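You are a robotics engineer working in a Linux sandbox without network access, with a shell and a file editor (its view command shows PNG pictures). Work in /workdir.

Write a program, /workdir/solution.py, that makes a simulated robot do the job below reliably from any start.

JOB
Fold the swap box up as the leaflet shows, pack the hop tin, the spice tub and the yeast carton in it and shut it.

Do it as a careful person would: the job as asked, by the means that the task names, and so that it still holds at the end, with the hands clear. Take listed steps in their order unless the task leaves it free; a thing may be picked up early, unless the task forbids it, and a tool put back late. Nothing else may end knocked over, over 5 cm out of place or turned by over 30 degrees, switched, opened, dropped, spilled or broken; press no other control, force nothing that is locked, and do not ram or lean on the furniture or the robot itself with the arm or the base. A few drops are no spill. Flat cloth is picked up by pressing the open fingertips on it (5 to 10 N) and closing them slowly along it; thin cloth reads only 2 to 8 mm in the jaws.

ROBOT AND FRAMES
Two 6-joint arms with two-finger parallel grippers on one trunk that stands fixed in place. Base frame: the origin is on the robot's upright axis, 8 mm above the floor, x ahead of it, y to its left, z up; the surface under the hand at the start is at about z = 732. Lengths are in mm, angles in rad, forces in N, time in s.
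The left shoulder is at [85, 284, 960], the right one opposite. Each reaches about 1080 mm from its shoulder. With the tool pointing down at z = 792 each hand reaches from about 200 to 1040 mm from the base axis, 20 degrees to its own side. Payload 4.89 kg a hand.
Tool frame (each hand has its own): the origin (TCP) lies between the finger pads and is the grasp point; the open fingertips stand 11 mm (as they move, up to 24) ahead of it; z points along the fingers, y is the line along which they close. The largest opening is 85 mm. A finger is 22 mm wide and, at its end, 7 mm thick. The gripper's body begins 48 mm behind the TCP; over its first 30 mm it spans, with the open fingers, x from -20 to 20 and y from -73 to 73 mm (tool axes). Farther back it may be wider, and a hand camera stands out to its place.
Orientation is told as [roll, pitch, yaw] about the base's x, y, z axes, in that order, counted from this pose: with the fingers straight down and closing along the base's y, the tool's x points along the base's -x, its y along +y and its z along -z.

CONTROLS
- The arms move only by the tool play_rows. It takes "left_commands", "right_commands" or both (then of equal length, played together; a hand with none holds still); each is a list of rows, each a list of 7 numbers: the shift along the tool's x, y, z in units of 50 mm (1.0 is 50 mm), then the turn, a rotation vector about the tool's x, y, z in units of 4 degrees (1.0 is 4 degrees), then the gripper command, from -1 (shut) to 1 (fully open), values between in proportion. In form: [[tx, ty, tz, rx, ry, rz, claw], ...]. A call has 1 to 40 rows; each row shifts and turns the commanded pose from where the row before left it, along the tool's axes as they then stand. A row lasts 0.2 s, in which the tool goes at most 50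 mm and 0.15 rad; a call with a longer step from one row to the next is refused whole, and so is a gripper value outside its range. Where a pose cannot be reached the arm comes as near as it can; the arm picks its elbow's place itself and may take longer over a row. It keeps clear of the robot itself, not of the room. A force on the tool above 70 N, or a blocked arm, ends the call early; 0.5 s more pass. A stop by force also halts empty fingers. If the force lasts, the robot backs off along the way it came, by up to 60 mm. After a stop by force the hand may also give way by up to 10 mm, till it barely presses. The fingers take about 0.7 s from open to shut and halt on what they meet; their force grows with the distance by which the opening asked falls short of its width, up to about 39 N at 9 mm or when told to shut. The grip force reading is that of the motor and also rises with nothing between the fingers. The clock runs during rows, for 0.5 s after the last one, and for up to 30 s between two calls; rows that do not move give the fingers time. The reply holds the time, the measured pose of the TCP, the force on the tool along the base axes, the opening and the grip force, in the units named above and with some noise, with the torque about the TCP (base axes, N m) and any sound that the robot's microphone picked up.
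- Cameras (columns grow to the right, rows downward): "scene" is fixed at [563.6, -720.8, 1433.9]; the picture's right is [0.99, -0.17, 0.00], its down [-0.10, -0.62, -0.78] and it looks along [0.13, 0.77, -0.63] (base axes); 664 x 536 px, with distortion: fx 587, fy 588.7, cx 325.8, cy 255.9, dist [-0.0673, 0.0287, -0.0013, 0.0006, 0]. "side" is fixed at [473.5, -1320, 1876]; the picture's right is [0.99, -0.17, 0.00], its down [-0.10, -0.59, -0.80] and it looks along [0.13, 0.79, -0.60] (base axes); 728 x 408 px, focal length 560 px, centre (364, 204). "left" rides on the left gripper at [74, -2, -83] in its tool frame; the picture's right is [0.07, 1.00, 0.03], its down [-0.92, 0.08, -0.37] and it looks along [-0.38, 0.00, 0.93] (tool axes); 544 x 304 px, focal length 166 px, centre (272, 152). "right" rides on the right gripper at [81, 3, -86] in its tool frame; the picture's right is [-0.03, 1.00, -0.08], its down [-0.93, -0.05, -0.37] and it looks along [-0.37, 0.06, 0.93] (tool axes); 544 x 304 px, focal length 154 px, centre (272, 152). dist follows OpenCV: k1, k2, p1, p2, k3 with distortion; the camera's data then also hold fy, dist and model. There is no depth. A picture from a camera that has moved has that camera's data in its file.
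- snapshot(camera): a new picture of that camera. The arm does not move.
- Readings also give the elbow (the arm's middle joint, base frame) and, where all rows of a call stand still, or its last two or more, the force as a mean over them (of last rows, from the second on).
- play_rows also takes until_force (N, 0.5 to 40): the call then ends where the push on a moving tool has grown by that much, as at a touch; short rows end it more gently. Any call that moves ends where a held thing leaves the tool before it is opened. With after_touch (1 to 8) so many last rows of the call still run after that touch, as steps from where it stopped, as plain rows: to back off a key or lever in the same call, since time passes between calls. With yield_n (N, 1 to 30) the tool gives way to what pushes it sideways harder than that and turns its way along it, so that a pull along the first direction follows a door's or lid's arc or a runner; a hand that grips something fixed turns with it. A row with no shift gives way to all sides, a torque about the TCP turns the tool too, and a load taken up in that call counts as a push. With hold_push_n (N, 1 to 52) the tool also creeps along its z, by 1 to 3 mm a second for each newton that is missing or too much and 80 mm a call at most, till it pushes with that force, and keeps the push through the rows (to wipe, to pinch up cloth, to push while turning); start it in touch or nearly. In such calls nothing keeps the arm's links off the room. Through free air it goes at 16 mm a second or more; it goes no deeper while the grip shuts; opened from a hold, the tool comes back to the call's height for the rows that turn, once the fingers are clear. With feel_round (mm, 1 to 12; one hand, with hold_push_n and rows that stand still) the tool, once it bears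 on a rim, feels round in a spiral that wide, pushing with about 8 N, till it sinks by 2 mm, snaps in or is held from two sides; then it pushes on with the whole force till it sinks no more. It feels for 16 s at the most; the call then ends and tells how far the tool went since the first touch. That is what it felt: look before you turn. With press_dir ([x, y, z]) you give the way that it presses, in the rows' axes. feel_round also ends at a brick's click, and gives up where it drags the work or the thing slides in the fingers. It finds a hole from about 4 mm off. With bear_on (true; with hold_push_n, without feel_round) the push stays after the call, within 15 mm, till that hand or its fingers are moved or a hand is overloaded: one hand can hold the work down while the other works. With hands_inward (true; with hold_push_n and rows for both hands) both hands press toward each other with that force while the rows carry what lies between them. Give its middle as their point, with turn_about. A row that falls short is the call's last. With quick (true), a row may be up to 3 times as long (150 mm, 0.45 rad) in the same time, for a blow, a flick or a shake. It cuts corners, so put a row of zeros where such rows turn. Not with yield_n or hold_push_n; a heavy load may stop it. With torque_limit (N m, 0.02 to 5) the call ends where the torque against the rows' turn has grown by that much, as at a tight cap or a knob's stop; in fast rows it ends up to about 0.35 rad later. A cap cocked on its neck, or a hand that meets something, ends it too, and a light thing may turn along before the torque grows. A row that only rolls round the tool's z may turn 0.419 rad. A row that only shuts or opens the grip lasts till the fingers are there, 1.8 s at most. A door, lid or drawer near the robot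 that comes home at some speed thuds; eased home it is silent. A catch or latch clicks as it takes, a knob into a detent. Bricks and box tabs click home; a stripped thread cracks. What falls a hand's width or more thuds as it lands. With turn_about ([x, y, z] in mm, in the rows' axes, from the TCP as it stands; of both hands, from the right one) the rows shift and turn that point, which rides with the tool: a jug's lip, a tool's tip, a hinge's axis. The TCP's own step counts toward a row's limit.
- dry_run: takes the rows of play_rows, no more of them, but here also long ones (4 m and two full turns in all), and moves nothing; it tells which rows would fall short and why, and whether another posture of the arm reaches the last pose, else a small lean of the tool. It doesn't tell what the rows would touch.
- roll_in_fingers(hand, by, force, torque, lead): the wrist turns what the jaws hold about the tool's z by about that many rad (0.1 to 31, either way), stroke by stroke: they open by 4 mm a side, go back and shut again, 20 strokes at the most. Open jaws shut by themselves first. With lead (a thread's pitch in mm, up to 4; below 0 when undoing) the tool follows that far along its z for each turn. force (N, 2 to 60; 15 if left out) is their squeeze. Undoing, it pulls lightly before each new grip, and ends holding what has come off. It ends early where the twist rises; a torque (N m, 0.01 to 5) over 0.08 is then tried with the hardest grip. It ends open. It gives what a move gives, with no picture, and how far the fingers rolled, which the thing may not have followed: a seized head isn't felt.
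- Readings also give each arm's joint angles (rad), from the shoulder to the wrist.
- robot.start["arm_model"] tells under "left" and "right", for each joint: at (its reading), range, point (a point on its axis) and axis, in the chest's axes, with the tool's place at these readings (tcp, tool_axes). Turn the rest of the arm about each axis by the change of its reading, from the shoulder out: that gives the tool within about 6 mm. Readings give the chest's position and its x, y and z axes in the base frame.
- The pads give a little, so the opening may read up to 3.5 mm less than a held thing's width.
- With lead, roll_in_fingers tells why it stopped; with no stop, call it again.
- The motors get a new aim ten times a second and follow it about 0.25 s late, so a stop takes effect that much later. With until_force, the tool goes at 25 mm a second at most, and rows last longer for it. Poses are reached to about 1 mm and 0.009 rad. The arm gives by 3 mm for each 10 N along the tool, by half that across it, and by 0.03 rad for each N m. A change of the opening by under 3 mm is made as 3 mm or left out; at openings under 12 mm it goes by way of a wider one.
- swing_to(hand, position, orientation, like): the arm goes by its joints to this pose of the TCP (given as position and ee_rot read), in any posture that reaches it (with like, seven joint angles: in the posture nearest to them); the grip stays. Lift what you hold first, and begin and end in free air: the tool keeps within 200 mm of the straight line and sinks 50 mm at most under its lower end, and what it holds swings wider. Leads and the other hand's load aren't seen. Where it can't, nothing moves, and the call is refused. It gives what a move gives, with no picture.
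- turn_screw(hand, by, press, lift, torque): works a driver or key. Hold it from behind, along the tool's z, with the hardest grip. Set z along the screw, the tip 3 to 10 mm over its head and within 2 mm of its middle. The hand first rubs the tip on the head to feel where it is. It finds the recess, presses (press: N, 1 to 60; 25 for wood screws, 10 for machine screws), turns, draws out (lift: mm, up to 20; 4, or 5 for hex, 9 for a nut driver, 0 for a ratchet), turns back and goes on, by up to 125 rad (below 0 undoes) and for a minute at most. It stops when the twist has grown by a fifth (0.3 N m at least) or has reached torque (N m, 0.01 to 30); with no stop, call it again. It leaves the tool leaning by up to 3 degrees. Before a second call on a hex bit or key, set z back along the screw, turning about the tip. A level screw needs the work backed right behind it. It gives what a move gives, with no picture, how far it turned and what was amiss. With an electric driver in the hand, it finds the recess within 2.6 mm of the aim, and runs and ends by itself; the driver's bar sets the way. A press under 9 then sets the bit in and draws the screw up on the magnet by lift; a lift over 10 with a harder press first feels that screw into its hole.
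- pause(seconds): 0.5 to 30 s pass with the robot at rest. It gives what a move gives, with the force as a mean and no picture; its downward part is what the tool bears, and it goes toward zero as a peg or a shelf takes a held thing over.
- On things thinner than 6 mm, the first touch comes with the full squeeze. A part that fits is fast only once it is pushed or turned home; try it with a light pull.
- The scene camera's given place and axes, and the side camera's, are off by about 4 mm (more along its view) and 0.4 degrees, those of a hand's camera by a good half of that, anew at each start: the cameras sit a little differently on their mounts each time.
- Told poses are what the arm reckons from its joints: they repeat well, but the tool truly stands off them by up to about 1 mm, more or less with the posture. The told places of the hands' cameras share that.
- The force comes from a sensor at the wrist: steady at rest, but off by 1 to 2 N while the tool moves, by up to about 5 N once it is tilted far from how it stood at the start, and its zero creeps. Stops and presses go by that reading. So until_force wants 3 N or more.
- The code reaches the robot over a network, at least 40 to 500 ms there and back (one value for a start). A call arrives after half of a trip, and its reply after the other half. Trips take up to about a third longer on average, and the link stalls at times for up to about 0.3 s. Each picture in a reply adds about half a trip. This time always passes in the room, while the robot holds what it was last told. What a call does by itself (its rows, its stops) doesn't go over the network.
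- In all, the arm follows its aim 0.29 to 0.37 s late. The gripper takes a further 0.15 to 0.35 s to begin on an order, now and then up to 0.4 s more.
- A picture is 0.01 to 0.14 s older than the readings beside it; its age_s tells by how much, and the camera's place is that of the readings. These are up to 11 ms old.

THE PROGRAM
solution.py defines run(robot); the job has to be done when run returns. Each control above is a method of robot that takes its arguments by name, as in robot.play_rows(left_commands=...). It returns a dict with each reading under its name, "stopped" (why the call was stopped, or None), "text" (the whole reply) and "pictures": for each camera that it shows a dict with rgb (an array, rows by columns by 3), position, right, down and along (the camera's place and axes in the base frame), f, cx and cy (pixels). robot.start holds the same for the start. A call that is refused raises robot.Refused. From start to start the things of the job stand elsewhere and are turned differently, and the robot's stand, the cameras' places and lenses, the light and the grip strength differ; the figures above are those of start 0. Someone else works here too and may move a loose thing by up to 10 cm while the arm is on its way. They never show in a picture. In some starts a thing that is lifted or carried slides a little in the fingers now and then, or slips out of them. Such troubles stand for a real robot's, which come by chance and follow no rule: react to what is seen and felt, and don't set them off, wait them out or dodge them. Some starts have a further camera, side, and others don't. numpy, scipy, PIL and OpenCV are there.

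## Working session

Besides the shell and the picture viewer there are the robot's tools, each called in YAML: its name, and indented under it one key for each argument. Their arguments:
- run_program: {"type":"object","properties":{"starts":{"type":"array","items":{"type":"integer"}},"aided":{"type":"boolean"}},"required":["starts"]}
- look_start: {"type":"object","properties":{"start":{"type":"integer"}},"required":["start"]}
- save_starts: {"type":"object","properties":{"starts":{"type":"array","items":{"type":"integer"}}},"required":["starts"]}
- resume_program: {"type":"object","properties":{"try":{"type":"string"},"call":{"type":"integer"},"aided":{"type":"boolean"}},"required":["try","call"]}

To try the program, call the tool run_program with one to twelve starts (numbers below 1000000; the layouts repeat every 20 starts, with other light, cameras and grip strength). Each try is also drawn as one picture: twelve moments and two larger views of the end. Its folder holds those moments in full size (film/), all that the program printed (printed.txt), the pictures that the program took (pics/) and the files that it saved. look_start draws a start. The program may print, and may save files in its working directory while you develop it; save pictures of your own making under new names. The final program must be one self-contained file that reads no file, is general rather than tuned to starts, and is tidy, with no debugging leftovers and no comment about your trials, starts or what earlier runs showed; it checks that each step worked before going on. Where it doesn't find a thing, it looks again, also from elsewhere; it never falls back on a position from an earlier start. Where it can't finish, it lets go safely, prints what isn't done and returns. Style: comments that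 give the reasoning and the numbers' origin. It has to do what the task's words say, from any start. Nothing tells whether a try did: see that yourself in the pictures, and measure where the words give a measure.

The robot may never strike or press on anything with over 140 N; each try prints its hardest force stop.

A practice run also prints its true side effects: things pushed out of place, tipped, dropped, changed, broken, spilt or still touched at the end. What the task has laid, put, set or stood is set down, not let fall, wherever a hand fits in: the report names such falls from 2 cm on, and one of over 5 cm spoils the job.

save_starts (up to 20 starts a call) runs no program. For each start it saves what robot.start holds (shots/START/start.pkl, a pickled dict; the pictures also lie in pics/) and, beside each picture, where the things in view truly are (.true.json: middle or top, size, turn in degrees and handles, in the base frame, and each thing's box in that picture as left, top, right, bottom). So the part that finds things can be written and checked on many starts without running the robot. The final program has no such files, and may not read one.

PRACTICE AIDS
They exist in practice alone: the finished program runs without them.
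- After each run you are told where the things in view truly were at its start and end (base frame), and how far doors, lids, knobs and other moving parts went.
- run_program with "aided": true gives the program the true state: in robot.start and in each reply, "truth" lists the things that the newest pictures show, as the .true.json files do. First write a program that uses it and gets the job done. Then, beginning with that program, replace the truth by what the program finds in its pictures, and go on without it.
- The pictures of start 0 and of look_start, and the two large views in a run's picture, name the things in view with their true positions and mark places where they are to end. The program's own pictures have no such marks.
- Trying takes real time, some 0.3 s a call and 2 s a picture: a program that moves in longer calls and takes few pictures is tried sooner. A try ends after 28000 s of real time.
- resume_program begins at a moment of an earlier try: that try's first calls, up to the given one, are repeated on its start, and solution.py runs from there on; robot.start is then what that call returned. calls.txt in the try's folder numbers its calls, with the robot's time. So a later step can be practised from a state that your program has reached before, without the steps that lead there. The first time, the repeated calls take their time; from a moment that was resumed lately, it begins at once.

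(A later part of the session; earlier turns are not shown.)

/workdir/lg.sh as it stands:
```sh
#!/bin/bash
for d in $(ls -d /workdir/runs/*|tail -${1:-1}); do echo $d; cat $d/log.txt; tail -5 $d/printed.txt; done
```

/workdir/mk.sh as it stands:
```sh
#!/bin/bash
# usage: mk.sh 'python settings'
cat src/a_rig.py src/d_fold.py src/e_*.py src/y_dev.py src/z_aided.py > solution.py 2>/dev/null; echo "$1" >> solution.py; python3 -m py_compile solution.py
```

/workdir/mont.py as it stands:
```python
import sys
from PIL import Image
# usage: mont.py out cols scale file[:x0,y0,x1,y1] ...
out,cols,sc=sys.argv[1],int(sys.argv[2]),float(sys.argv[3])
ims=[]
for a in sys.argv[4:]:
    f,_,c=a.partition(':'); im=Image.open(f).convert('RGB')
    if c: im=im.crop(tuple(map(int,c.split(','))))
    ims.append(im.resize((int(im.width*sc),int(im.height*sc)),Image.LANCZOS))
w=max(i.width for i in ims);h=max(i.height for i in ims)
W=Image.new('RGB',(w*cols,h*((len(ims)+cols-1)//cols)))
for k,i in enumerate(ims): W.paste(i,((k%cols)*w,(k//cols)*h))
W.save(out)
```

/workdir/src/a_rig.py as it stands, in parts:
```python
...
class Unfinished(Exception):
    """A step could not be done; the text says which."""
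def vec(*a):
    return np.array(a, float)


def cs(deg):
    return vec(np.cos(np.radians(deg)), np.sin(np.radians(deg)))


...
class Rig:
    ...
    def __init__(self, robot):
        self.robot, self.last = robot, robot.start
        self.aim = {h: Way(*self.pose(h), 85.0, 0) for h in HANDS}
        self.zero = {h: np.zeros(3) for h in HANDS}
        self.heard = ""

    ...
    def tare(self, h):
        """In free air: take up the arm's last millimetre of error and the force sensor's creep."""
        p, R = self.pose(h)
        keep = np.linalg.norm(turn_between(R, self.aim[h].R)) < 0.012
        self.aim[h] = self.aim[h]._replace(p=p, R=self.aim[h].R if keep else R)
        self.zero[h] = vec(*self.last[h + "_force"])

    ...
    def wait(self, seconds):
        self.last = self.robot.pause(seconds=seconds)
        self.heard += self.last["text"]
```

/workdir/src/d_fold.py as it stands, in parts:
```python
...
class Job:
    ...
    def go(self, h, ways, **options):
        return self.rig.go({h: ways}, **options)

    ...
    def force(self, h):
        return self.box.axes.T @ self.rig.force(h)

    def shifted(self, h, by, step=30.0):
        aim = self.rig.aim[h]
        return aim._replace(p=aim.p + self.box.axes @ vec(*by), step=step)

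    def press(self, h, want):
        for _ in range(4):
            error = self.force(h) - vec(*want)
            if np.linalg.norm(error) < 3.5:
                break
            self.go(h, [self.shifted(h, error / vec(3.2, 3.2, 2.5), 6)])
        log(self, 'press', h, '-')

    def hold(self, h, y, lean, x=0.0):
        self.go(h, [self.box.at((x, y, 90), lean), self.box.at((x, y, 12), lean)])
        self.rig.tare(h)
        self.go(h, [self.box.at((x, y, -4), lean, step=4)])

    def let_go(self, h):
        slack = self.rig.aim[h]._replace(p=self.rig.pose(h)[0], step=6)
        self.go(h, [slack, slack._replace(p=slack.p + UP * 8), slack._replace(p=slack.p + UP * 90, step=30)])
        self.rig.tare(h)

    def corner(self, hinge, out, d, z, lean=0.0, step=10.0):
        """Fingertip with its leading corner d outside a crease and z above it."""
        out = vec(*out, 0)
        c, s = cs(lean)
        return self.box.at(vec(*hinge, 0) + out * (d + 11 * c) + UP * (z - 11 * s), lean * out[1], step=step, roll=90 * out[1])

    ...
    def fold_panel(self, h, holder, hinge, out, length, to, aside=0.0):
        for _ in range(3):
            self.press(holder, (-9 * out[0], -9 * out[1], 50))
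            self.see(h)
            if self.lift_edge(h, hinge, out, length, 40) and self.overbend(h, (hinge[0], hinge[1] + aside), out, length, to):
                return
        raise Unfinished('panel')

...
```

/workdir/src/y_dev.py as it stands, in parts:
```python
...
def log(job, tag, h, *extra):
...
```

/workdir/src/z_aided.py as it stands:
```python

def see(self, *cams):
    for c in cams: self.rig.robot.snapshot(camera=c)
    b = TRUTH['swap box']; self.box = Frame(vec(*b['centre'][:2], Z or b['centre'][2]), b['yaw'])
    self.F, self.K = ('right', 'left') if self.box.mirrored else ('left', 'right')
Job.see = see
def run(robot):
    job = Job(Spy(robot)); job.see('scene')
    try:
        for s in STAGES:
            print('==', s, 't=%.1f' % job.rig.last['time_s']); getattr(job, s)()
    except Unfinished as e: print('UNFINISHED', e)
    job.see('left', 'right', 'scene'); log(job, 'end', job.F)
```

resume_program:
  try: "027_start23"
  call: 55
  aided: true

```text
start 23: the program ran to its end; ended at 184 s after 17 calls; force stops 0; side effects: hb swap box is still touched; picture: runs/030_start23/film.png
truly, at the start (base frame, mm): swap box middle [568.0, 27.0, 751.0], turned -160.0 degrees; hop tin middle [487.0, 363.0, 760.0], turned 44.0 degrees; swap box inside top [568.0, 25.0, 753.0], turned -160.0 degrees; spice tub middle [503.0, -379.0, 760.0], turned 165.0 degrees; yeast carton middle [632.0, 408.0, 760.0], turned -14.0 degrees; swap box right back ear middle [499.0, -113.0, 751.0], turned to 0.0 degrees (shut 90.0, open 0.0); swap box right lid wing middle [546.0, -210.0, 751.0], turned to 0.0 degrees (shut 90.0, open 0.0); swap box back wall middle [605.0, -75.0, 751.0], turned to -0.0 degrees (shut 90.0, open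 0.0); swap box lid middle [641.0, -171.0, 751.0], turned to 0.0 degrees (shut 90.0, open 0.0); swap box right side middle [462.0, -12.0, 751.0], turned to -0.0 degrees (shut 90.0, open 0.0); swap box inner wall middle [510.0, 184.0, 751.0], turned to -0.0 degrees (shut 90.0, open 0.0); swap box wall top middle [520.0, 157.0, 751.0], turned to -0.0 degrees (shut 90.0, open 0.0); swap box lid flap middle [675.0, -263.0, 751.0], turned to 0.0 degrees (shut 90.0, open 0.0); swap box left back ear middle [711.0, -35.0, 751.0], turned to 0.0 degrees (shut 90.0, open 0.0); swap box left lid wing middle [738.0, -139.0, 751.0], turned to 0.0 degrees (shut 90.0, open 0.0); marmalade jar middle [679.0, 524.0, 804.0], turned -156.0 degrees
truly, at the end (base frame, mm): swap box middle [568.0, 27.0, 751.0], turned -160.0 degrees; hop tin middle [487.0, 363.0, 760.0], turned 44.0 degrees; swap box inside top [568.0, 25.0, 753.0], turned -160.0 degrees; spice tub middle [503.0, -379.0, 760.0], turned 165.0 degrees; yeast carton middle [632.0, 408.0, 760.0], turned -14.0 degrees; swap box back wall middle [605.0, -75.0, 751.0], turned to 0.0 degrees (shut 90.0, open 0.0); swap box right back ear middle [540.0, -69.0, 780.0], turned to 85.1 degrees (shut 90.0, open 0.0); swap box left back ear middle [651.0, -29.0, 780.0], turned to 84.4 degrees (shut 90.0, open 0.0); swap box inner wall middle [523.0, 149.0, 821.0], turned to 10.5 degrees (shut 90.0, open 0.0); swap box wall top middle [526.0, 139.0, 793.0], turned to 12.1 degrees (shut 90.0, open 0.0); swap box front wall middle [533.0, 120.0, 771.0], turned to 47.2 degrees (shut 90.0, open 0.0); swap box right side middle [485.0, -4.0, 778.0], turned to 86.3 degrees (shut 90.0, open 0.0); swap box left side middle [651.0, 57.0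, 778.0], turned to 85.7 degrees (shut 90.0, open 0.0); swap box left front ear middle [595.0, 123.0, 780.0], turned to 85.3 degrees (shut 90.0, open 0.0); swap box right front ear middle [484.0, 82.0, 780.0], turned to 84.5 degrees (shut 90.0, open 0.0); swap box lid middle [641.0, -171.0, 751.0], turned to -0.0 degrees (shut 90.0, open 0.0)
truly, parts that move: swap box right back ear turns from 90 (shut) to 0 (open) degrees: 0 at the start, 0 to 85.1 on the way, 85.1 at the end; swap box right lid wing turns from 90 (shut) to 0 (open) degrees: 0 at the start, 0 to 0 on the way, 0 at the end; swap box back wall turns from 90 (shut) to 0 (open) degrees: -0 at the start, -0 to -0 on the way, 0 at the end; swap box lid turns from 90 (shut) to 0 (open) degrees: 0 at the start, 0 to 0 on the way, -0 at the end; swap box right side turns from 90 (shut) to 0 (open) degrees: -0 at the start, -0 to 90.1 on the way, 86.3 at the end; swap box inner wall turns from 90 (shut) to 0 (open) degrees: -0 at the start, -0 to 25.3 on the way, 10.5 at the end; swap box wall top turns from 90 (shut) to 0 (open) degrees: -0 at the start, -0 to 27.8 on the way, 12.1 at the end; swap box lid flap turns from 90 (shut) to 0 (open) degrees: 0 at the start, 0 to 0 on the way, 0 at the end
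```

```bash
cd /workdir && ./lg.sh; tail -6 runs/030*/calls.txt
```

```text
/workdir/runs/030_start23
== front2 t=147.7
155s in [   0.6 -203.2   -1.2] F [  0.5 -18.5   7.4] lbe=84 lfe=85 ls=88 rbe=85 rfe=84 rs=90
158s lift [   0.3 -197.    23.9] F [  0.5 -16.5   4.2] iw=14 wt=14
159s off [   0.6 -208.3    1.7] F [-0.1  0.4  0.5] iw=1 wt=0
162s p2 [   0.1 -194.4   27.7] F [ -0.2 -13.5   3.6] iw=18 wt=16
164s arc [   0.3 -161.9   70.9] F [-0.9 -3.5  0.7] fw=20 iw=25 wt=28
168s arc [  0.1 -78.9  96.2] F [-0.6 -1.2  1.9] fw=76 iw=22 lfe=88 rfe=88 rs=87
171s off [   0.7 -210.6   18.4] F [-2.1  1.5  0.4] fw=35 iw=11 lfe=85 rfe=84 wt=12
174s push [   0.1 -151.4   22.4] F [-2.6  0.7  0. ]
182s up [  0.9 -95.9  40.3] F [-1.5 -2.6 -0.4] fw=87 lfe=89 ls=86 rfe=89
184s rest [   0.4 -182.7   34.2] F [-1.9  1.7 -0.2] fw=47 lfe=85 rfe=84
184s end [   0.4 -182.7   34.2] F [-1.9  1.7 -0.2]
67 176.8 s play_rows
68 181.5 s pause
69 183.7 s play_rows
70 183.8 s snapshot
71 184.0 s snapshot
72 184.2 s snapshot
```

```bash
cd /workdir && cat > src/e_2.py <<'E'

def roll2(self):
    F = self.F
    def at(y, z, lean, w, step=5):
        return self.box.at((0, y - w / 2 * cs(lean)[0], z - w / 2 * cs(lean)[1]), -lean, w, step)
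    self.go(F, [at(-175, 70, 30, 0, 20)] + [at(-170, 65, 30, w) for w in (20, 40, 40)]); self.rig.tare(F); self.see(F)
    self.go(F, [at(-120, 76, 30, 40, 10), at(-88.5, 80, 30, 40)]); log(self, 'up', F)
    for p in [(-77, 78.5, 28, 40), (-67, 74, 25, 40), (-59, 66, 20, 40), (-54, 56, 15, 40), (-52, 44, 8, 37), (-56, 34, 0, 30)]:
        self.go(F, [at(*p)]); log(self, str(p[:2]), F)
        if np.linalg.norm(self.force(F)) > 30: raise Unfinished('jam')
    self.see(F)
    for w, z in ((26, 30), (22, 27), (18, 25), (14, 24)):
        self.go(F, [at(-83.5 + w, z, 0, w)] * 2); log(self, 'in', F)
    self.go(F, [self.box.at((0, -78, 23), w=4)] * 4)
    log(self, 'shut', F)
    self.go(F, [self.box.at((0, -78, 23), w=30)] * 4)
    log(self, 'open', F)
    self.go(F, [self.box.at((0, -78, 100), w=30)])
    log(self, 'away', F)
Job.roll2 = roll2
E
./mk.sh "Z=750.8; STAGES='roll2'.split()"
```

```text
(no output)
```

resume_program:
  try: "030_start23"
  call: 69
  aided: true

```text
start 23: the program ran to its end; ended at 214 s after 21 calls; force stops 0; side effects: hb swap box is still touched; picture: runs/031_start23/film.png
truly, at the start (base frame, mm): swap box middle [568.0, 27.0, 751.0], turned -160.0 degrees; hop tin middle [487.0, 363.0, 760.0], turned 44.0 degrees; swap box inside top [568.0, 25.0, 753.0], turned -160.0 degrees; spice tub middle [503.0, -379.0, 760.0], turned 165.0 degrees; yeast carton middle [632.0, 408.0, 760.0], turned -14.0 degrees; swap box right back ear middle [499.0, -113.0, 751.0], turned to 0.0 degrees (shut 90.0, open 0.0); swap box right lid wing middle [546.0, -210.0, 751.0], turned to 0.0 degrees (shut 90.0, open 0.0); swap box back wall middle [605.0, -75.0, 751.0], turned to -0.0 degrees (shut 90.0, open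 0.0); swap box lid middle [641.0, -171.0, 751.0], turned to 0.0 degrees (shut 90.0, open 0.0); swap box right side middle [462.0, -12.0, 751.0], turned to -0.0 degrees (shut 90.0, open 0.0); swap box inner wall middle [510.0, 184.0, 751.0], turned to -0.0 degrees (shut 90.0, open 0.0); swap box wall top middle [520.0, 157.0, 751.0], turned to -0.0 degrees (shut 90.0, open 0.0); swap box lid flap middle [675.0, -263.0, 751.0], turned to 0.0 degrees (shut 90.0, open 0.0); swap box left back ear middle [711.0, -35.0, 751.0], turned to 0.0 degrees (shut 90.0, open 0.0); swap box left lid wing middle [738.0, -139.0, 751.0], turned to 0.0 degrees (shut 90.0, open 0.0); marmalade jar middle [679.0, 524.0, 804.0], turned -156.0 degrees
truly, at the end (base frame, mm): swap box middle [567.0, 27.0, 751.0], turned -160.0 degrees; hop tin middle [487.0, 363.0, 760.0], turned 44.0 degrees; swap box inside top [568.0, 26.0, 753.0], turned -160.0 degrees; spice tub middle [503.0, -379.0, 760.0], turned 165.0 degrees; yeast carton middle [632.0, 408.0, 760.0], turned -14.0 degrees; swap box back wall middle [605.0, -74.0, 751.0], turned to 0.0 degrees (shut 90.0, open 0.0); swap box right back ear middle [542.0, -68.0, 778.0], turned to 85.1 degrees (shut 90.0, open 0.0); swap box left back ear middle [650.0, -29.0, 779.0], turned to 84.4 degrees (shut 90.0, open 0.0); swap box inner wall middle [536.0, 113.0, 815.0], turned to 34.7 degrees (shut 90.0, open 0.0); swap box wall top middle [528.0, 133.0, 796.0], turned to 56.9 degrees (shut 90.0, open 0.0); swap box front wall middle [533.0, 119.0, 772.0], turned to 52.0 degrees (shut 90.0, open 0.0); swap box right side middle [486.0, -3.0, 778.0], turned to 89.9 degrees (shut 90.0, open 0.0); swap box left front ear middle [594.0,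 123.0, 779.0], turned to 85.4 degrees (shut 90.0, open 0.0); swap box left side middle [650.0, 58.0, 778.0], turned to 87.5 degrees (shut 90.0, open 0.0); swap box right front ear middle [486.0, 82.0, 778.0], turned to 87.3 degrees (shut 90.0, open 0.0); swap box lid middle [640.0, -171.0, 751.0], turned to -0.0 degrees (shut 90.0, open 0.0)
truly, parts that move: swap box right back ear turns from 90 (shut) to 0 (open) degrees: 0 at the start, 0 to 85.1 on the way, 85.1 at the end; swap box right lid wing turns from 90 (shut) to 0 (open) degrees: 0 at the start, 0 to 0 on the way, 0 at the end; swap box back wall turns from 90 (shut) to 0 (open) degrees: -0 at the start, -0 to -0 on the way, 0 at the end; swap box lid turns from 90 (shut) to 0 (open) degrees: 0 at the start, 0 to 0 on the way, -0 at the end; swap box right side turns from 90 (shut) to 0 (open) degrees: -0 at the start, -0 to 90.5 on the way, 89.9 at the end; swap box inner wall turns from 90 (shut) to 0 (open) degrees: -0 at the start, -0 to 63.5 on the way, 34.7 at the end; swap box wall top turns from 90 (shut) to 0 (open) degrees: -0 at the start, -0 to 98.4 on the way, 56.9 at the end; swap box lid flap turns from 90 (shut) to 0 (open) degrees: 0 at the start, 0 to 0 on the way, 0 at the end
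```

```bash
cd /workdir && ./lg.sh; tail -6 runs/031*/calls.txt
```

```text
/workdir/runs/031_start23
== roll2 t=183.7
192s up [  -0.6 -105.6   70.1] F [-0.6 -0.8  0.7] w40.0/0 fw=81 iw=11 lbe=84 lfe=88 ls=85 rbe=85 rfe=88 rs=86 wt=14
194s (-77, 78.5) [ -0.5 -95.   68.9] F [-1.  -0.7  1. ] w40.0/0 fw=88
195s (-67, 74) [ -0.2 -85.1  66.8] F [-0.7 -2.5  3.1] w40.5/0 fw=90 iw=18 lfe=91 rfe=91 wt=23
196s (-59, 66) [ -0.4 -78.4  61.3] F [ 0.6 -2.2  5.2] w40.5/1 iw=23 wt=39
198s (-54, 56) [ -0.2 -73.2  53.5] F [-0.4 -1.7  6.1] w40.7/1 lfe=95 rfe=95 wt=60
199s (-52, 44) [ -0.5 -70.   43.9] F [ 0.6 -0.1  6.2] w37.9/1 iw=25 ls=89 rs=89 wt=85
201s (-56, 34) [ -0.8 -68.7  37.7] F [1.2 0.9 8.9] w31.6/2 iw=31 lfe=92 ls=90 rfe=92 rs=90 wt=98
203s in [ -0.7 -70.   32.7] F [-0.4 -0.5  6.1] w26.0/2 iw=40
204s in [ -0.6 -71.9  29.1] F [1.4 0.4 5.3] w22.8/5 iw=51 lfe=90 rfe=90
206s in [ -0.7 -73.5  27.3] F [2.  0.8 6.5] w19.2/4 iw=59
207s in [ -0.8 -74.2  27.3] F [1.6 3.8 7.6] w18.8/16 iw=61
209s shut [ -0.6 -75.   27.5] F [1.9 4.7 9.3] w18.3/32 fw=89 iw=64 wt=96
212s open [ -1.  -77.6  23.5] F [-0.2  2.5  3. ] w30.0/1 iw=60
213s away [ -0.3 -78.   99.9] F [ 0.9 -0.7 -0.4] w29.5/0 fw=52 iw=35 lfe=85 ls=88 rfe=87 wt=57
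213s end [ -1.2 -77.7  99.9] F [ 0.9 -0.7 -0.4] w29.5/0
85 208.8 s play_rows
86 211.6 s play_rows
87 212.9 s play_rows
88 213.0 s snapshot
89 213.2 s snapshot
90 213.4 s snapshot
```

```bash
cd /workdir && cat > src/e_2.py <<'E'

def roll2(self):
    F = self.F
    def at(y, z, lean, w, step=5):
        return self.box.at((0, y - w / 2 * cs(lean)[0], z - w / 2 * cs(lean)[1]), -lean, w, step)
    self.go(F, [at(-175, 80, 30, 0, 20)] + [at(-170, 75, 30, w) for w in (25, 52, 52)]); self.rig.tare(F); self.see(F)
    self.go(F, [at(-120, 90, 30, 52, 10), at(-85, 97, 30, 52, 8)]); log(self, 'up', F)
    for p in [(-65, 95, 28, 52), (-49, 85, 25, 52), (-39, 70, 20, 52), (-36, 53, 12, 52), (-39, 37, 4, 48), (-46, 24, 0, 39)]:
        self.go(F, [at(*p)]); log(self, str(p[:2]), F)
        if np.linalg.norm(self.force(F)) > 30: raise Unfinished('jam')
    for w, z in ((32, 18), (26, 15), (20, 13)):
        self.go(F, [at(-83.5 + w, z, 0, w)] * 2); log(self, 'in', F)
    self.see(F, self.K)
    self.go(F, [self.box.at((0, -76, 13), w=0)] * 4)
    log(self, 'shut', F)
    self.go(F, [self.box.at((0, -78, 16), w=0)] * 4)
    log(self, 'shut', F)
    self.see(F, self.K)
    self.go(F, [self.box.at((0, -78, 16), w=30)] * 4)
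    log(self, 'open', F)
    self.go(F, [self.box.at((0, -78, 100), w=30)])
    log(self, 'away', F)
Job.roll2 = roll2
E
./mk.sh "Z=750.8; STAGES='roll2'.split()"
```

```text
(no output)
```

resume_program:
  try: "030_start23"
  call: 69
  aided: true

```text
start 23: the program ran to its end; ended at 214 s after 24 calls; force stops 0; side effects: hb swap box is still touched; picture: runs/032_start23/film.png
truly, at the start (base frame, mm): swap box middle [568.0, 27.0, 751.0], turned -160.0 degrees; hop tin middle [487.0, 363.0, 760.0], turned 44.0 degrees; swap box inside top [568.0, 25.0, 753.0], turned -160.0 degrees; spice tub middle [503.0, -379.0, 760.0], turned 165.0 degrees; yeast carton middle [632.0, 408.0, 760.0], turned -14.0 degrees; swap box right back ear middle [499.0, -113.0, 751.0], turned to 0.0 degrees (shut 90.0, open 0.0); swap box right lid wing middle [546.0, -210.0, 751.0], turned to 0.0 degrees (shut 90.0, open 0.0); swap box back wall middle [605.0, -75.0, 751.0], turned to -0.0 degrees (shut 90.0, open 0.0); swap box lid middle [641.0, -171.0, 751.0], turned to 0.0 degrees (shut 90.0, open 0.0); swap box right side middle [462.0, -12.0, 751.0], turned to -0.0 degrees (shut 90.0, open 0.0); swap box inner wall middle [510.0, 184.0, 751.0], turned to -0.0 degrees (shut 90.0, open 0.0); swap box wall top middle [520.0, 157.0, 751.0], turned to -0.0 degrees (shut 90.0, open 0.0); swap box lid flap middle [675.0, -263.0, 751.0], turned to 0.0 degrees (shut 90.0, open 0.0); swap box left back ear middle [711.0, -35.0, 751.0], turned to 0.0 degrees (shut 90.0, open 0.0); swap box left lid wing middle [738.0, -139.0, 751.0], turned to 0.0 degrees (shut 90.0, open 0.0); marmalade jar middle [679.0, 524.0, 804.0], turned -156.0 degrees
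truly, at the end (base frame, mm): swap box middle [567.0, 29.0, 751.0], turned -160.0 degrees; hop tin middle [487.0, 363.0, 760.0], turned 44.0 degrees; swap box inside top [567.0, 28.0, 753.0], turned -160.0 degrees; spice tub middle [503.0, -379.0, 760.0], turned 165.0 degrees; yeast carton middle [632.0, 408.0, 760.0], turned -14.0 degrees; swap box back wall middle [604.0, -72.0, 751.0], turned to 0.0 degrees (shut 90.0, open 0.0); swap box right back ear middle [541.0, -66.0, 778.0], turned to 85.0 degrees (shut 90.0, open 0.0); swap box left back ear middle [650.0, -26.0, 779.0], turned to 84.3 degrees (shut 90.0, open 0.0); swap box inner wall middle [536.0, 113.0, 812.0], turned to 44.5 degrees (shut 90.0, open 0.0); swap box wall top middle [527.0, 136.0, 796.0], turned to 55.2 degrees (shut 90.0, open 0.0); swap box front wall middle [533.0, 121.0, 772.0], turned to 51.8 degrees (shut 90.0, open 0.0); swap box left front ear middle [594.0, 125.0, 779.0], turned to 85.4 degrees (shut 90.0, open 0.0); swap box right front ear middle [485.0, 84.0, 778.0], turned to 87.2 degrees (shut 90.0, open 0.0); swap box right side middle [486.0, -1.0, 778.0], turned to 89.8 degrees (shut 90.0, open 0.0); swap box left side middle [649.0, 60.0, 778.0], turned to 87.5 degrees (shut 90.0, open 0.0); swap box lid middle [640.0, -169.0, 751.0], turned to -0.0 degrees (shut 90.0, open 0.0)
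truly, parts that move: swap box right back ear turns from 90 (shut) to 0 (open) degrees: 0 at the start, 0 to 85.1 on the way, 85 at the end; swap box right lid wing turns from 90 (shut) to 0 (open) degrees: 0 at the start, 0 to 0 on the way, 0 at the end; swap box back wall turns from 90 (shut) to 0 (open) degrees: -0 at the start, -0 to 0.2 on the way, 0 at the end; swap box lid turns from 90 (shut) to 0 (open) degrees: 0 at the start, 0 to 0 on the way, -0 at the end; swap box right side turns from 90 (shut) to 0 (open) degrees: -0 at the start, -0 to 90 on the way, 89.8 at the end; swap box inner wall turns from 90 (shut) to 0 (open) degrees: -0 at the start, -0 to 86.2 on the way, 44.5 at the end; swap box wall top turns from 90 (shut) to 0 (open) degrees: -0 at the start, -0 to 97.1 on the way, 55.2 at the end; swap box lid flap turns from 90 (shut) to 0 (open) degrees: 0 at the start, 0 to 0 on the way, 0 at the end
```

```bash
cd /workdir && ./lg.sh; tail -6 runs/032*/calls.txt; ls runs/032*/pics/*.png
```

```text
/workdir/runs/032_start23
== roll2 t=183.7
192s up [   0.4 -107.6   83.5] F [-0.4 -1.3 -0.2] w51.9/0 fw=77 iw=15 lbe=84 lfe=88 ls=85 rbe=85 rfe=88 rs=86 wt=18
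194s (-65, 95) [  0.4 -88.6  82.5] F [-0.3 -0.8 -0.6] w51.9/0 fw=88 lfe=89 rfe=89
195s (-49, 85) [  0.4 -73.3  74.1] F [-1.2 -2.   1.5] w51.9/0 fw=90 iw=22 lfe=91 rfe=91 wt=27
197s (-39, 70) [  0.1 -64.   61.7] F [-1.7 -2.8  2.3] w52.4/1 iw=25 lfe=93 rfe=93 wt=46
198s (-36, 53) [  0.9 -62.1  48.4] F [-1.  -1.3  2.9] w52.4/1 lfe=96 rfe=96 wt=68
199s (-39, 37) [  0.3 -63.3  36.7] F [ 1.2 -0.7  4. ] w48.4/1 iw=40 ls=88 rs=88 wt=75
201s (-46, 24) [  0.4 -65.4  24.8] F [-0.7  0.5  2.8] w39.6/0 fw=88 lfe=90 ls=90 rfe=90 rs=90 wt=95
203s in [  0.3 -67.8  19.2] F [-0.7 -0.8  3.1] w32.8/2 iw=48 wt=97
   >> stopped in row 2 (left hand): the held thing left the tool; the commanded pose is now the measured one
205s in [ -0.1 -70.5  15.3] F [2.  0.2 1.1] w27.2/2 iw=57
206s in [ -0.3 -72.5  14.9] F [1.8 1.2 4.1] w22.8/8 iw=65
209s shut [ -0.2 -74.1  15.1] F [1.8 2.2 5.9] w20.4/30 iw=76 wt=88
210s shut [  0.2 -75.8  16.1] F [0.2 4.5 0.2] w18.3/23 iw=86 wt=81
212s open [ -0.2 -77.2  15.7] F [-0.2  3.7  0.1] w30.4/1 iw=80
214s away [  0.3 -78.   99.5] F [ 0.3  0.5 -0.6] w30.0/0 fw=52 iw=44 lfe=85 ls=88 rfe=87 wt=55
214s end [  0.6 -77.1  99.5] F [ 0.3  0.5 -0.6] w30.0/0
88 210.6 s snapshot
89 212.2 s play_rows
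90 213.5 s play_rows
91 213.6 s snapshot
92 213.8 s snapshot
93 214.0 s snapshot
runs/032_start23/pics/098_scene.png
runs/032_start23/pics/100_left.png
runs/032_start23/pics/113_left.png
runs/032_start23/pics/114_right.png
runs/032_start23/pics/117_left.png
runs/032_start23/pics/118_right.png
runs/032_start23/pics/121_left.png
runs/032_start23/pics/122_right.png
runs/032_start23/pics/123_scene.png
```

```bash
cd /workdir && d=runs/032_start23/pics; python3 mont.py pics/m.png 2 2.2 $d/113_left.png:122,40,422,270 $d/117_left.png:122,40,422,270 $d/118_right.png:200,20,500,250 $d/121_left.png:122,40,422,270
```

```text
(no output)
```

View /workdir/pics/m.png

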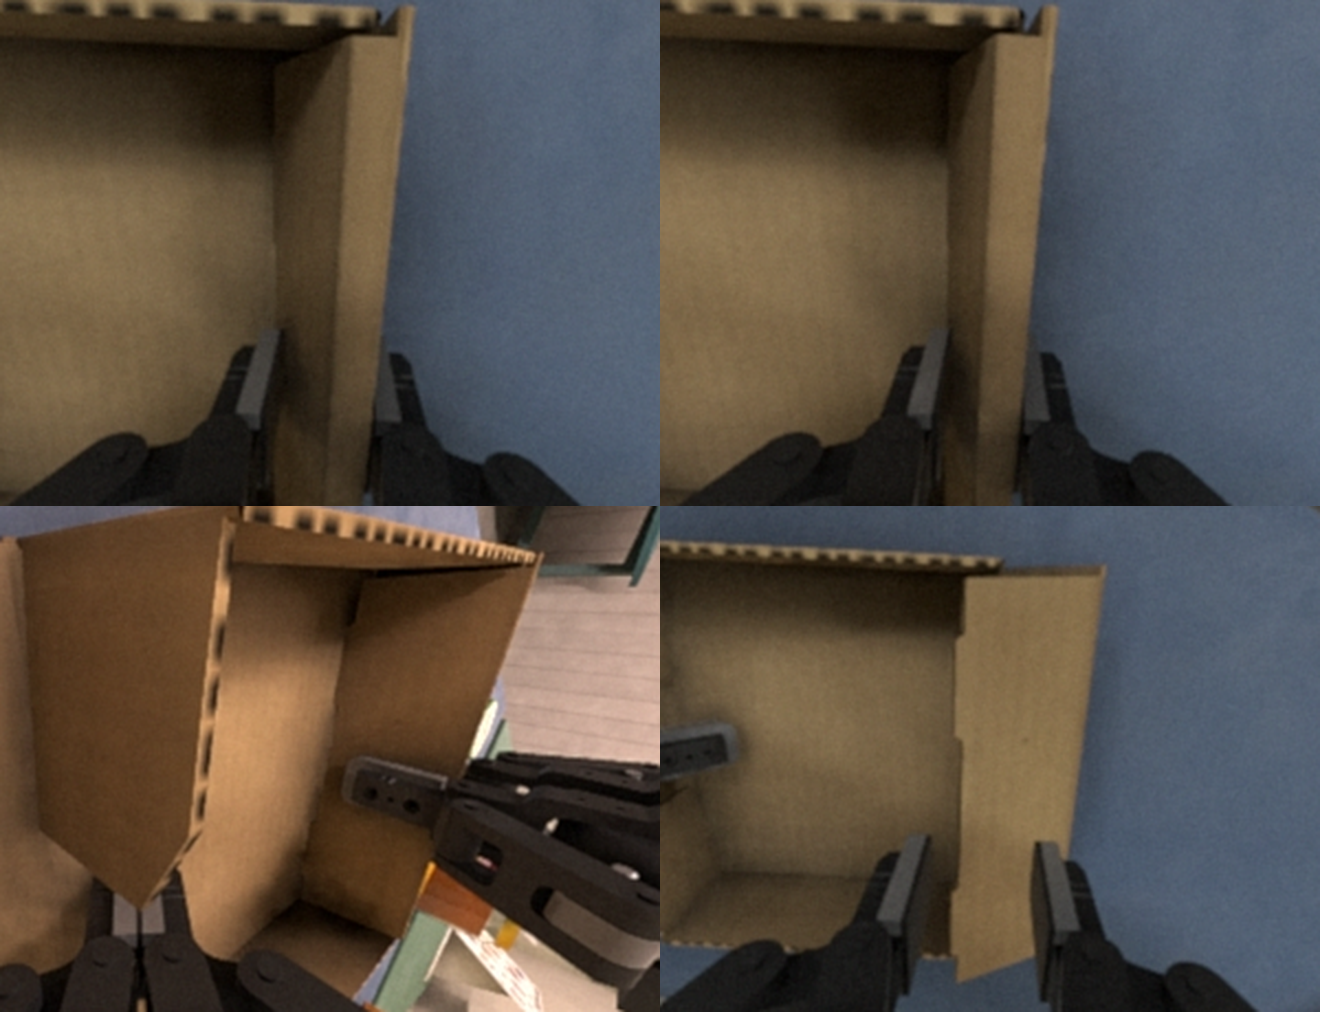

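```bash
cd /workdir && cat > src/e_2.py <<'E'

def roll2(self):
    F, K = self.F, self.K
    def at(y, z, lean, w, step=5):
        return self.box.at((0, y - w / 2 * cs(lean)[0], z - w / 2 * cs(lean)[1]), -lean, w, step)
    def insist(way, n=1):
        keep = self.rig.aim[K]._replace(step=8)
        for _ in range(4):
            if not self.rig.go({F: [way] * n, K: [keep]}): break
    self.press(K, (0, 0, 40))
    self.go(F, [at(-175, 80, 30, 0, 20)] + [at(-170, 75, 30, w) for w in (25, 52, 52)]); self.rig.tare(F); self.see(F)
    self.go(F, [at(-120, 90, 30, 52, 10), at(-85, 97, 30, 52, 8)] + [at(*p, 7) for p in [(-65, 95, 28, 52), (-49, 85, 25, 52), (-39, 70, 20, 52), (-36, 53, 12, 52), (-39, 37, 4, 48)]])
    for p in [(-46, 24, -4, 42), (-53, 17, -9, 37), (-59, 14, -12, 32)]:
        insist(at(*p), 2); log(self, str(p[:2]), F)
    insist(at(-64, 14, -12, 27)._replace(w=0), 3); log(self, 'shut', F)
    for y, z, lean, w in ((-66, 15, -8, 22), (-69, 16, -4, 17), (-72, 17, 0, 11), (-72, 17, 3, 11), (-72, 15, -3, 11), (-72, 15, 0, 11)):
        insist(at(y, z, lean, w)._replace(w=0), 2); log(self, 'rock%d' % lean, F)
    self.see(F, self.K)
    self.go(F, [self.box.at((0, -78, 16), w=30)] * 4)
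    log(self, 'open', F)
    self.go(F, [self.box.at((0, -78, 100), w=30)])
    log(self, 'away', F)
Job.roll2 = roll2
E
./mk.sh "Z=750.8; STAGES='roll2'.split()"
```

```text
(no output)
```

resume_program:
  try: "030_start23"
  call: 69
  aided: true

```text
start 23: the program ran to its end; ended at 217 s after 24 calls; force stops 0; side effects: hb swap box is still touched; hb swap box back is still touched; picture: runs/033_start23/film.png
truly, at the start (base frame, mm): swap box middle [568.0, 27.0, 751.0], turned -160.0 degrees; hop tin middle [487.0, 363.0, 760.0], turned 44.0 degrees; swap box inside top [568.0, 25.0, 753.0], turned -160.0 degrees; spice tub middle [503.0, -379.0, 760.0], turned 165.0 degrees; yeast carton middle [632.0, 408.0, 760.0], turned -14.0 degrees; swap box right back ear middle [499.0, -113.0, 751.0], turned to 0.0 degrees (shut 90.0, open 0.0); swap box right lid wing middle [546.0, -210.0, 751.0], turned to 0.0 degrees (shut 90.0, open 0.0); swap box back wall middle [605.0, -75.0, 751.0], turned to -0.0 degrees (shut 90.0, open 0.0); swap box lid middle [641.0, -171.0, 751.0], turned to 0.0 degrees (shut 90.0, open 0.0); swap box right side middle [462.0, -12.0, 751.0], turned to -0.0 degrees (shut 90.0, open 0.0); swap box inner wall middle [510.0, 184.0, 751.0], turned to -0.0 degrees (shut 90.0, open 0.0); swap box wall top middle [520.0, 157.0, 751.0], turned to -0.0 degrees (shut 90.0, open 0.0); swap box lid flap middle [675.0, -263.0, 751.0], turned to 0.0 degrees (shut 90.0, open 0.0); swap box left back ear middle [711.0, -35.0, 751.0], turned to 0.0 degrees (shut 90.0, open 0.0); swap box left lid wing middle [738.0, -139.0, 751.0], turned to 0.0 degrees (shut 90.0, open 0.0); marmalade jar middle [679.0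, 524.0, 804.0], turned -156.0 degrees
truly, at the end (base frame, mm): swap box middle [575.0, 5.0, 751.0], turned -160.0 degrees; hop tin middle [487.0, 363.0, 760.0], turned 44.0 degrees; swap box inside top [575.0, 4.0, 753.0], turned -160.0 degrees; spice tub middle [503.0, -379.0, 760.0], turned 165.0 degrees; yeast carton middle [632.0, 408.0, 760.0], turned -14.0 degrees; swap box right back ear middle [549.0, -90.0, 778.0], turned to 84.8 degrees (shut 90.0, open 0.0); swap box wall top middle [548.0, 79.0, 805.0], turned to 74.7 degrees (shut 90.0, open 0.0); swap box back wall middle [612.0, -96.0, 751.0], turned to -0.0 degrees (shut 90.0, open 0.0); swap box left back ear middle [657.0, -51.0, 778.0], turned to 84.1 degrees (shut 90.0, open 0.0); swap box inner wall middle [549.0, 75.0, 780.0], turned to 104.3 degrees (shut 90.0, open 0.0); swap box right side middle [494.0, -25.0, 778.0], turned to 90.1 degrees (shut 90.0, open 0.0); swap box front wall middle [547.0, 82.0, 778.0], turned to 89.7 degrees (shut 90.0, open 0.0); swap box left side middle [656.0, 35.0, 778.0], turned to 89.5 degrees (shut 90.0, open 0.0); swap box right front ear middle [494.0, 59.0, 778.0], turned to 89.6 degrees (shut 90.0, open 0.0); swap box lid middle [648.0, -193.0, 751.0], turned to 0.1 degrees (shut 90.0, open 0.0); swap box right lid wing middle [553.0, -231.0, 751.0], turned to 0.1 degrees (shut 90.0, open 0.0)
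truly, parts that move: swap box right back ear turns from 90 (shut) to 0 (open) degrees: 0 at the start, 0 to 85.1 on the way, 84.8 at the end; swap box right lid wing turns from 90 (shut) to 0 (open) degrees: 0 at the start, 0 to 0.1 on the way, 0.1 at the end; swap box back wall turns from 90 (shut) to 0 (open) degrees: -0 at the start, -0 to -0 on the way, -0 at the end; swap box lid turns from 90 (shut) to 0 (open) degrees: 0 at the start, 0 to 0.1 on the way, 0.1 at the end; swap box right side turns from 90 (shut) to 0 (open) degrees: -0 at the start, -0 to 90.1 on the way, 90.1 at the end; swap box inner wall turns from 90 (shut) to 0 (open) degrees: -0 at the start, -0 to 111.1 on the way, 104.3 at the end; swap box wall top turns from 90 (shut) to 0 (open) degrees: -0 at the start, -0 to 97.3 on the way, 74.7 at the end; swap box lid flap turns from 90 (shut) to 0 (open) degrees: 0 at the start, 0 to 0 on the way, 0 at the end
```

```bash
cd /workdir && ./lg.sh; tail -6 runs/033*/calls.txt; ls runs/033*/pics/*.png
```

```text
/workdir/runs/033_start23
== roll2 t=183.7
187s press [ 1.2 57.5 12.7] F [ 1.3  1.8 39.9] w82.7/0 fw=46 iw=10 lbe=84 lfe=85 ls=86 rbe=85 rfe=84 rs=86 wt=12 BOX [ 0.9 23.1  0.2] 0.0 t0 -
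200s (-46, 24) [ -0.4 -67.3  25.8] F [1.9 0.4 4.3] w42.4/1 fw=88 iw=38 lfe=90 ls=90 rfe=90 rs=90 wt=97
202s (-53, 17) [ -0.4 -71.   21.3] F [2.1 2.  3.7] w37.7/1 iw=49
203s (-59, 14) [ -0.4 -74.5  19.5] F [ 2.5 -2.5  7.7] w32.3/1 iw=58
204s shut [ -0.6 -81.4  20.1] F [  3.6 -17.1  13.6] w14.8/31 fw=90 iw=111 wt=69
206s rock-8 [ -0.7 -80.3  19.5] F [  3.1 -13.3  11.7] w13.6/30
207s rock-4 [ -0.7 -79.3  18.9] F [ 1.7 -6.2  7.4] w10.4/32
208s rock0 [ -0.6 -78.8  19. ] F [ 1.3 -1.4  6.8] w9.2/32
209s rock3 [ -0.5 -78.7  18.9] F [0.4 1.8 6.7] w9.7/32
210s rock-3 [ -0.5 -78.6  18.6] F [ 2.1 -6.1  9.8] w9.9/32 iw=108 wt=72
211s rock0 [ -0.5 -78.5  18.6] F [ 1.8 -1.7  9. ] w9.2/32
214s open [ -0.1 -78.9  15.8] F [ 1.7 -0.5  0.3] w30.0/0 iw=105 wt=74
216s away [  0.1 -78.3  99.7] F [ 2.  -0.9 -1.5] w30.0/0
216s end [  0.1 -78.3  99.7] F [ 2.  -0.9 -1.5] w30.0/0
88 211.5 s snapshot
89 214.5 s play_rows
90 215.8 s play_rows
91 216.0 s snapshot
92 216.2 s snapshot
93 216.4 s snapshot
runs/033_start23/pics/098_scene.png
runs/033_start23/pics/103_left.png
runs/033_start23/pics/117_left.png
runs/033_start23/pics/118_right.png
runs/033_start23/pics/121_left.png
runs/033_start23/pics/122_right.png
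runs/033_start23/pics/123_scene.png
```

```bash
cd /workdir && sed -i 's/self.aim = {h: Way(\*self.pose(h), 85.0, 0) for h in HANDS}/self.aim = {h: Way(*self.pose(h), self.opening(h), 0) for h in HANDS}/' src/a_rig.py && cat > src/e_3.py <<'E'

def seat(self):
    F, K = self.F, self.K
    self.let_go(K)
    self.go(F, [self.box.at((0, -74, 100))] * 4 + [self.box.at((0, -74, 64))]); self.rig.tare(F); self.see(F)
    for z in (55, 52, 48, 44, 40, 37):
        self.go(F, [self.box.at((0, -74, z), step=3)]); log(self, 'z%d' % z, F)
    self.go(F, [self.box.at((0, -74, 60), step=5), self.box.at((0, -74, 100))]); log(self, 'away', F)
Job.seat = seat
def wings(self):
    F, K = self.F, self.K
    self.go(K, [self.box.at((0, 340, 100))])
    self.hold(F, 222, -38)
    for sx in (1, -1):
        self.go(K, [self.box.at((0, 330, 90)), self.box.at((140 * sx, 290, 90))])
        self.fold_panel(K, F, (82 * sx, 220), (sx, 0), 44, WING, aside=25)
Job.wings = wings
E
./mk.sh "Z=750.8; WING=160; FLAP=165; STAGES='seat wings flap'.split()"
```

```text
(no output)
```

resume_program:
  try: "033_start23"
  call: 90
  aided: true

```text
start 23: the program ran to its end; ended at 327 s after 48 calls; force stops 0; side effects: hb swap box lid is still touched; picture: runs/034_start23/film.png
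truly, at the start (base frame, mm): swap box middle [568.0, 27.0, 751.0], turned -160.0 degrees; hop tin middle [487.0, 363.0, 760.0], turned 44.0 degrees; swap box inside top [568.0, 25.0, 753.0], turned -160.0 degrees; spice tub middle [503.0, -379.0, 760.0], turned 165.0 degrees; yeast carton middle [632.0, 408.0, 760.0], turned -14.0 degrees; swap box right back ear middle [499.0, -113.0, 751.0], turned to 0.0 degrees (shut 90.0, open 0.0); swap box right lid wing middle [546.0, -210.0, 751.0], turned to 0.0 degrees (shut 90.0, open 0.0); swap box back wall middle [605.0, -75.0, 751.0], turned to -0.0 degrees (shut 90.0, open 0.0); swap box lid middle [641.0, -171.0, 751.0], turned to 0.0 degrees (shut 90.0, open 0.0); swap box right side middle [462.0, -12.0, 751.0], turned to -0.0 degrees (shut 90.0, open 0.0); swap box inner wall middle [510.0, 184.0, 751.0], turned to -0.0 degrees (shut 90.0, open 0.0); swap box wall top middle [520.0, 157.0, 751.0], turned to -0.0 degrees (shut 90.0, open 0.0); swap box lid flap middle [675.0, -263.0, 751.0], turned to 0.0 degrees (shut 90.0, open 0.0); swap box left back ear middle [711.0, -35.0, 751.0], turned to 0.0 degrees (shut 90.0, open 0.0); swap box left lid wing middle [738.0, -139.0, 751.0], turned to 0.0 degrees (shut 90.0, open 0.0); marmalade jar middle [679.0, 524.0, 804.0], turned -156.0 degrees
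truly, at the end (base frame, mm): swap box middle [573.0, 4.0, 751.0], turned -160.0 degrees; hop tin middle [487.0, 363.0, 760.0], turned 44.0 degrees; swap box inside top [574.0, 3.0, 753.0], turned -160.0 degrees; spice tub middle [503.0, -379.0, 760.0], turned 165.0 degrees; yeast carton middle [632.0, 408.0, 760.0], turned -14.0 degrees; swap box lid middle [646.0, -194.0, 751.0], turned to 0.0 degrees (shut 90.0, open 0.0); swap box lid flap middle [671.0, -261.0, 773.0], turned to 102.1 degrees (shut 90.0, open 0.0); swap box right lid wing middle [571.0, -225.0, 772.0], turned to 91.7 degrees (shut 90.0, open 0.0); swap box left lid wing middle [724.0, -169.0, 772.0], turned to 91.2 degrees (shut 90.0, open 0.0); swap box back wall middle [611.0, -97.0, 751.0], turned to -0.0 degrees (shut 90.0, open 0.0); swap box right back ear middle [547.0, -92.0, 778.0], turned to 84.7 degrees (shut 90.0, open 0.0); swap box left back ear middle [655.0, -52.0, 778.0], turned to 84.1 degrees (shut 90.0, open 0.0); swap box right side middle [492.0, -26.0, 778.0], turned to 90.0 degrees (shut 90.0, open 0.0); swap box left side middle [655.0, 34.0, 778.0], turned to 89.7 degrees (shut 90.0, open 0.0); swap box inner wall middle [547.0, 74.0, 778.0], turned to 85.6 degrees (shut 90.0, open 0.0); swap box wall top middle [546.0, 78.0, 804.0], turned to 93.7 degrees (shut 90.0, open 0.0)
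truly, parts that move: swap box right back ear turns from 90 (shut) to 0 (open) degrees: 0 at the start, 0 to 85.1 on the way, 84.7 at the end; swap box right lid wing turns from 90 (shut) to 0 (open) degrees: 0 at the start, 0 to 155.4 on the way, 91.7 at the end; swap box back wall turns from 90 (shut) to 0 (open) degrees: -0 at the start, -0.1 to -0 on the way, -0 at the end; swap box lid turns from 90 (shut) to 0 (open) degrees: 0 at the start, 0 to 0.1 on the way, 0 at the end; swap box right side turns from 90 (shut) to 0 (open) degrees: -0 at the start, -0 to 90.1 on the way, 90 at the end; swap box inner wall turns from 90 (shut) to 0 (open) degrees: -0 at the start, -0 to 111.1 on the way, 85.6 at the end; swap box wall top turns from 90 (shut) to 0 (open) degrees: -0 at the start, -0 to 97.3 on the way, 93.7 at the end; swap box lid flap turns from 90 (shut) to 0 (open) degrees: 0 at the start, 0 to 172 on the way, 102.1 at the end
```

```bash
cd /workdir && ./lg.sh; tail -6 runs/034*/calls.txt; ls runs/034*/pics/*.png
```

```text
/workdir/runs/034_start23
== seat t=215.8
222s z55 [  0.3 -73.8  55.6] F [-1.5 -0.5  2.1] fw=90 iw=101 lbe=84 lfe=90 ls=90 rbe=85 rfe=90 rs=90 wt=78
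   >> heard: click, click
222s z52 [  0.6 -73.5  54.8] F [ 0.3 -1.2  8.2] iw=98 wt=81
224s z48 [  0.7 -73.   54.4] F [ 1.  -0.5 15.6] iw=96 wt=83
225s z44 [  0.6 -72.6  53.3] F [ 2.5 -0.5 22.7] iw=87 wt=92
226s z40 [  0.5 -72.5  53. ] F [ 4.  -3.5 32.4] iw=86 wt=94
227s z37 [  0.6 -72.4  53. ] F [ 5.1 -4.4 37.8]
229s away [  0.8 -73.9 100. ] F [-0.3  0.6 -1.4]
== wings t=229.0
243s press [  0.4 221.8   3.4] F [-6.3 -1.8 49.2] -
249s lift [129.1 219.9  23.9] F [23.7  0.4  9.6] rlw=34
257s bend [ 64.4 244.8  14.3] F [ 1.3 -1.5  3.7] rlw=155
263s dwell [ 64.3 244.8  14.1] F [ 0.6 -1.7  3.2]
267s off [122.4 243.8  90.5] F [0.  0.1 0.3] rlw=92
273s press [  0.2 220.9   3.4] F [ 7.3  1.4 49.8] -
279s lift [-126.9  219.6   30.1] F [-14.7  -1.8   9. ] llw=43
286s bend [-65.5 244.9  15.3] F [-1.1 -0.6  4.8] llw=154
293s dwell [-65.4 244.8  15. ] F [-0.8 -0.5  4.3]
296s off [-123.   244.5   90.8] F [-0.6 -0.8  0.3] llw=91
== flap t=296.0
300s press [  0.2 220.9   3.3] F [ 1.8 -8.  50.7] -
309s lift [ -0.3 333.7  27.1] F [ 3.6 15.8  7.9] lf=39
316s bend [ -0.4 267.6   8.4] F [ 0.9  2.  11.9] lf=172
323s dwell [ -0.5 267.7   8.4] F [ 1.3  2.  12.1]
326s off [ -0.  326.8  84.5] F [ 0.3 -0.1  0.9] lf=102
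326s end [  0.1 221.1   3.3] F [ 1.7 -7.5 50.5]
133 316.4 s play_rows
134 323.0 s pause
135 325.9 s play_rows
136 326.1 s snapshot
137 326.3 s snapshot
138 326.5 s snapshot
runs/034_start23/pics/123_scene.png
runs/034_start23/pics/126_left.png
runs/034_start23/pics/143_right.png
runs/034_start23/pics/155_right.png
runs/034_start23/pics/166_right.png
runs/034_start23/pics/175_left.png
runs/034_start23/pics/176_right.png
runs/034_start23/pics/177_scene.png
```

```bash
cd /workdir && cat > src/e_4.py <<'E'

def back_up(self):
    F, K = self.F, self.K
    at = self.box.at
    self.let_go(F)
    self.go(F, [at((0, 150, 110), -20), at((0, 0, 110), -12)])
    self.hold(F, 0, -12); self.press(F, (0, 0, 35))
    self.go(K, [at((0, 286, 90))] + [at((0, 286, 90), w=40)] * 3); self.rig.tare(K); self.see(K); at = self.box.at
    def grip(a, w=0, up=22, step=10):
        lean = -0.45 * a
        y, z = vec(81.5, 0) + (206.2 + min(a, 8) / 6) * cs(a) + up * cs(90 - lean)
        return at((0, y, z), lean, w, step)
    self.go(K, [grip(0, 40)] + [grip(0)] * 4); log(self, 'grip', K)
    for a in (10, 25, 55):
        self.go(K, [grip(b) for b in np.linspace(a - 10 if a < 30 else 30, a, 5)]); log(self, 'lift', K)
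    self.go(K, [grip(b) for b in (50, 40, 30, 22)]); log(self, 'down', K)
    self.go(K, [grip(22, 50)] * 4 + [grip(22, 50, 70, 20)]); log(self, 'free', K)
    def push(a, r=170, off=0, step=12):
        c, s = cs(a)
        return self.corner((0, 81.5), (0, 1), r * c + (1.5 + off) * s, r * s - (1.5 + off) * c, np.clip(105 - a, 15, 55), step)
    self.go(K, [at((0, 330, 150)), self.corner((0, 81.5), (0, 1), 225, 120, 30, 30), self.corner((0, 81.5), (0, 1), 215, 35, 50, 20)]); log(self, 'behind', K)
    for a in (20, 35, 50, 70, 90):
        self.go(K, [push(a - 8), push(a)]); log(self, 'push%d' % a, K)
    self.rig.wait(3); self.see(F, K, 'scene')
    self.go(K, [push(a, step=20) for a in (80, 70, 60, 50, 40, 30)]); log(self, 'rest', K)
    self.let_go(F)
Job.back_up = back_up
def shut(self):
    F, K = self.F, self.K
    self.see(F); at = self.box.at
    self.go(F, [at((0, -80, 100), -45), at((0, -78, 66), -45)]); self.rig.tare(F)
    self.go(F, [at((0, -75, 50), -45, step=4)]); self.press(F, (0, 0, 35))
    def push(a, r=170, off=0, step=12):
        c, s = cs(a)
        return self.corner((0, 81.5), (0, 1), r * c + (1.5 + off) * s, r * s - (1.5 + off) * c, np.clip(105 - a, 15, 55), step)
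    self.go(K, [push(a) for a in (40, 50, 60, 70, 80, 90)]); log(self, 'up', K)
    def lid(a, r=117):
        c, s = cs(90 + a)
        return self.corner((0, 81.5), (0, 1), r * c + 1.5 * s, 53 + r * s - 1.5 * c, 15 * np.clip((80 - a) / 30, 0, 1), 8)
    for a in (10, 20, 30, 40, 50, 60, 68, 74, 80, 85, 90, 92):
        self.go(K, [lid(a)]); log(self, 'lid%d' % a, K)
        if a in (40, 74): self.see(F, 'scene')
        if self.force(K)[2] > 25: break
    self.see(F, 'scene')
    self.go(K, [self.shifted(K, (0, 0, 30), 6)]); log(self, 'up', K)
Job.shut = shut
E
./mk.sh "Z=750.8; STAGES='back_up shut'.split()"
```

```text
(no output)
```

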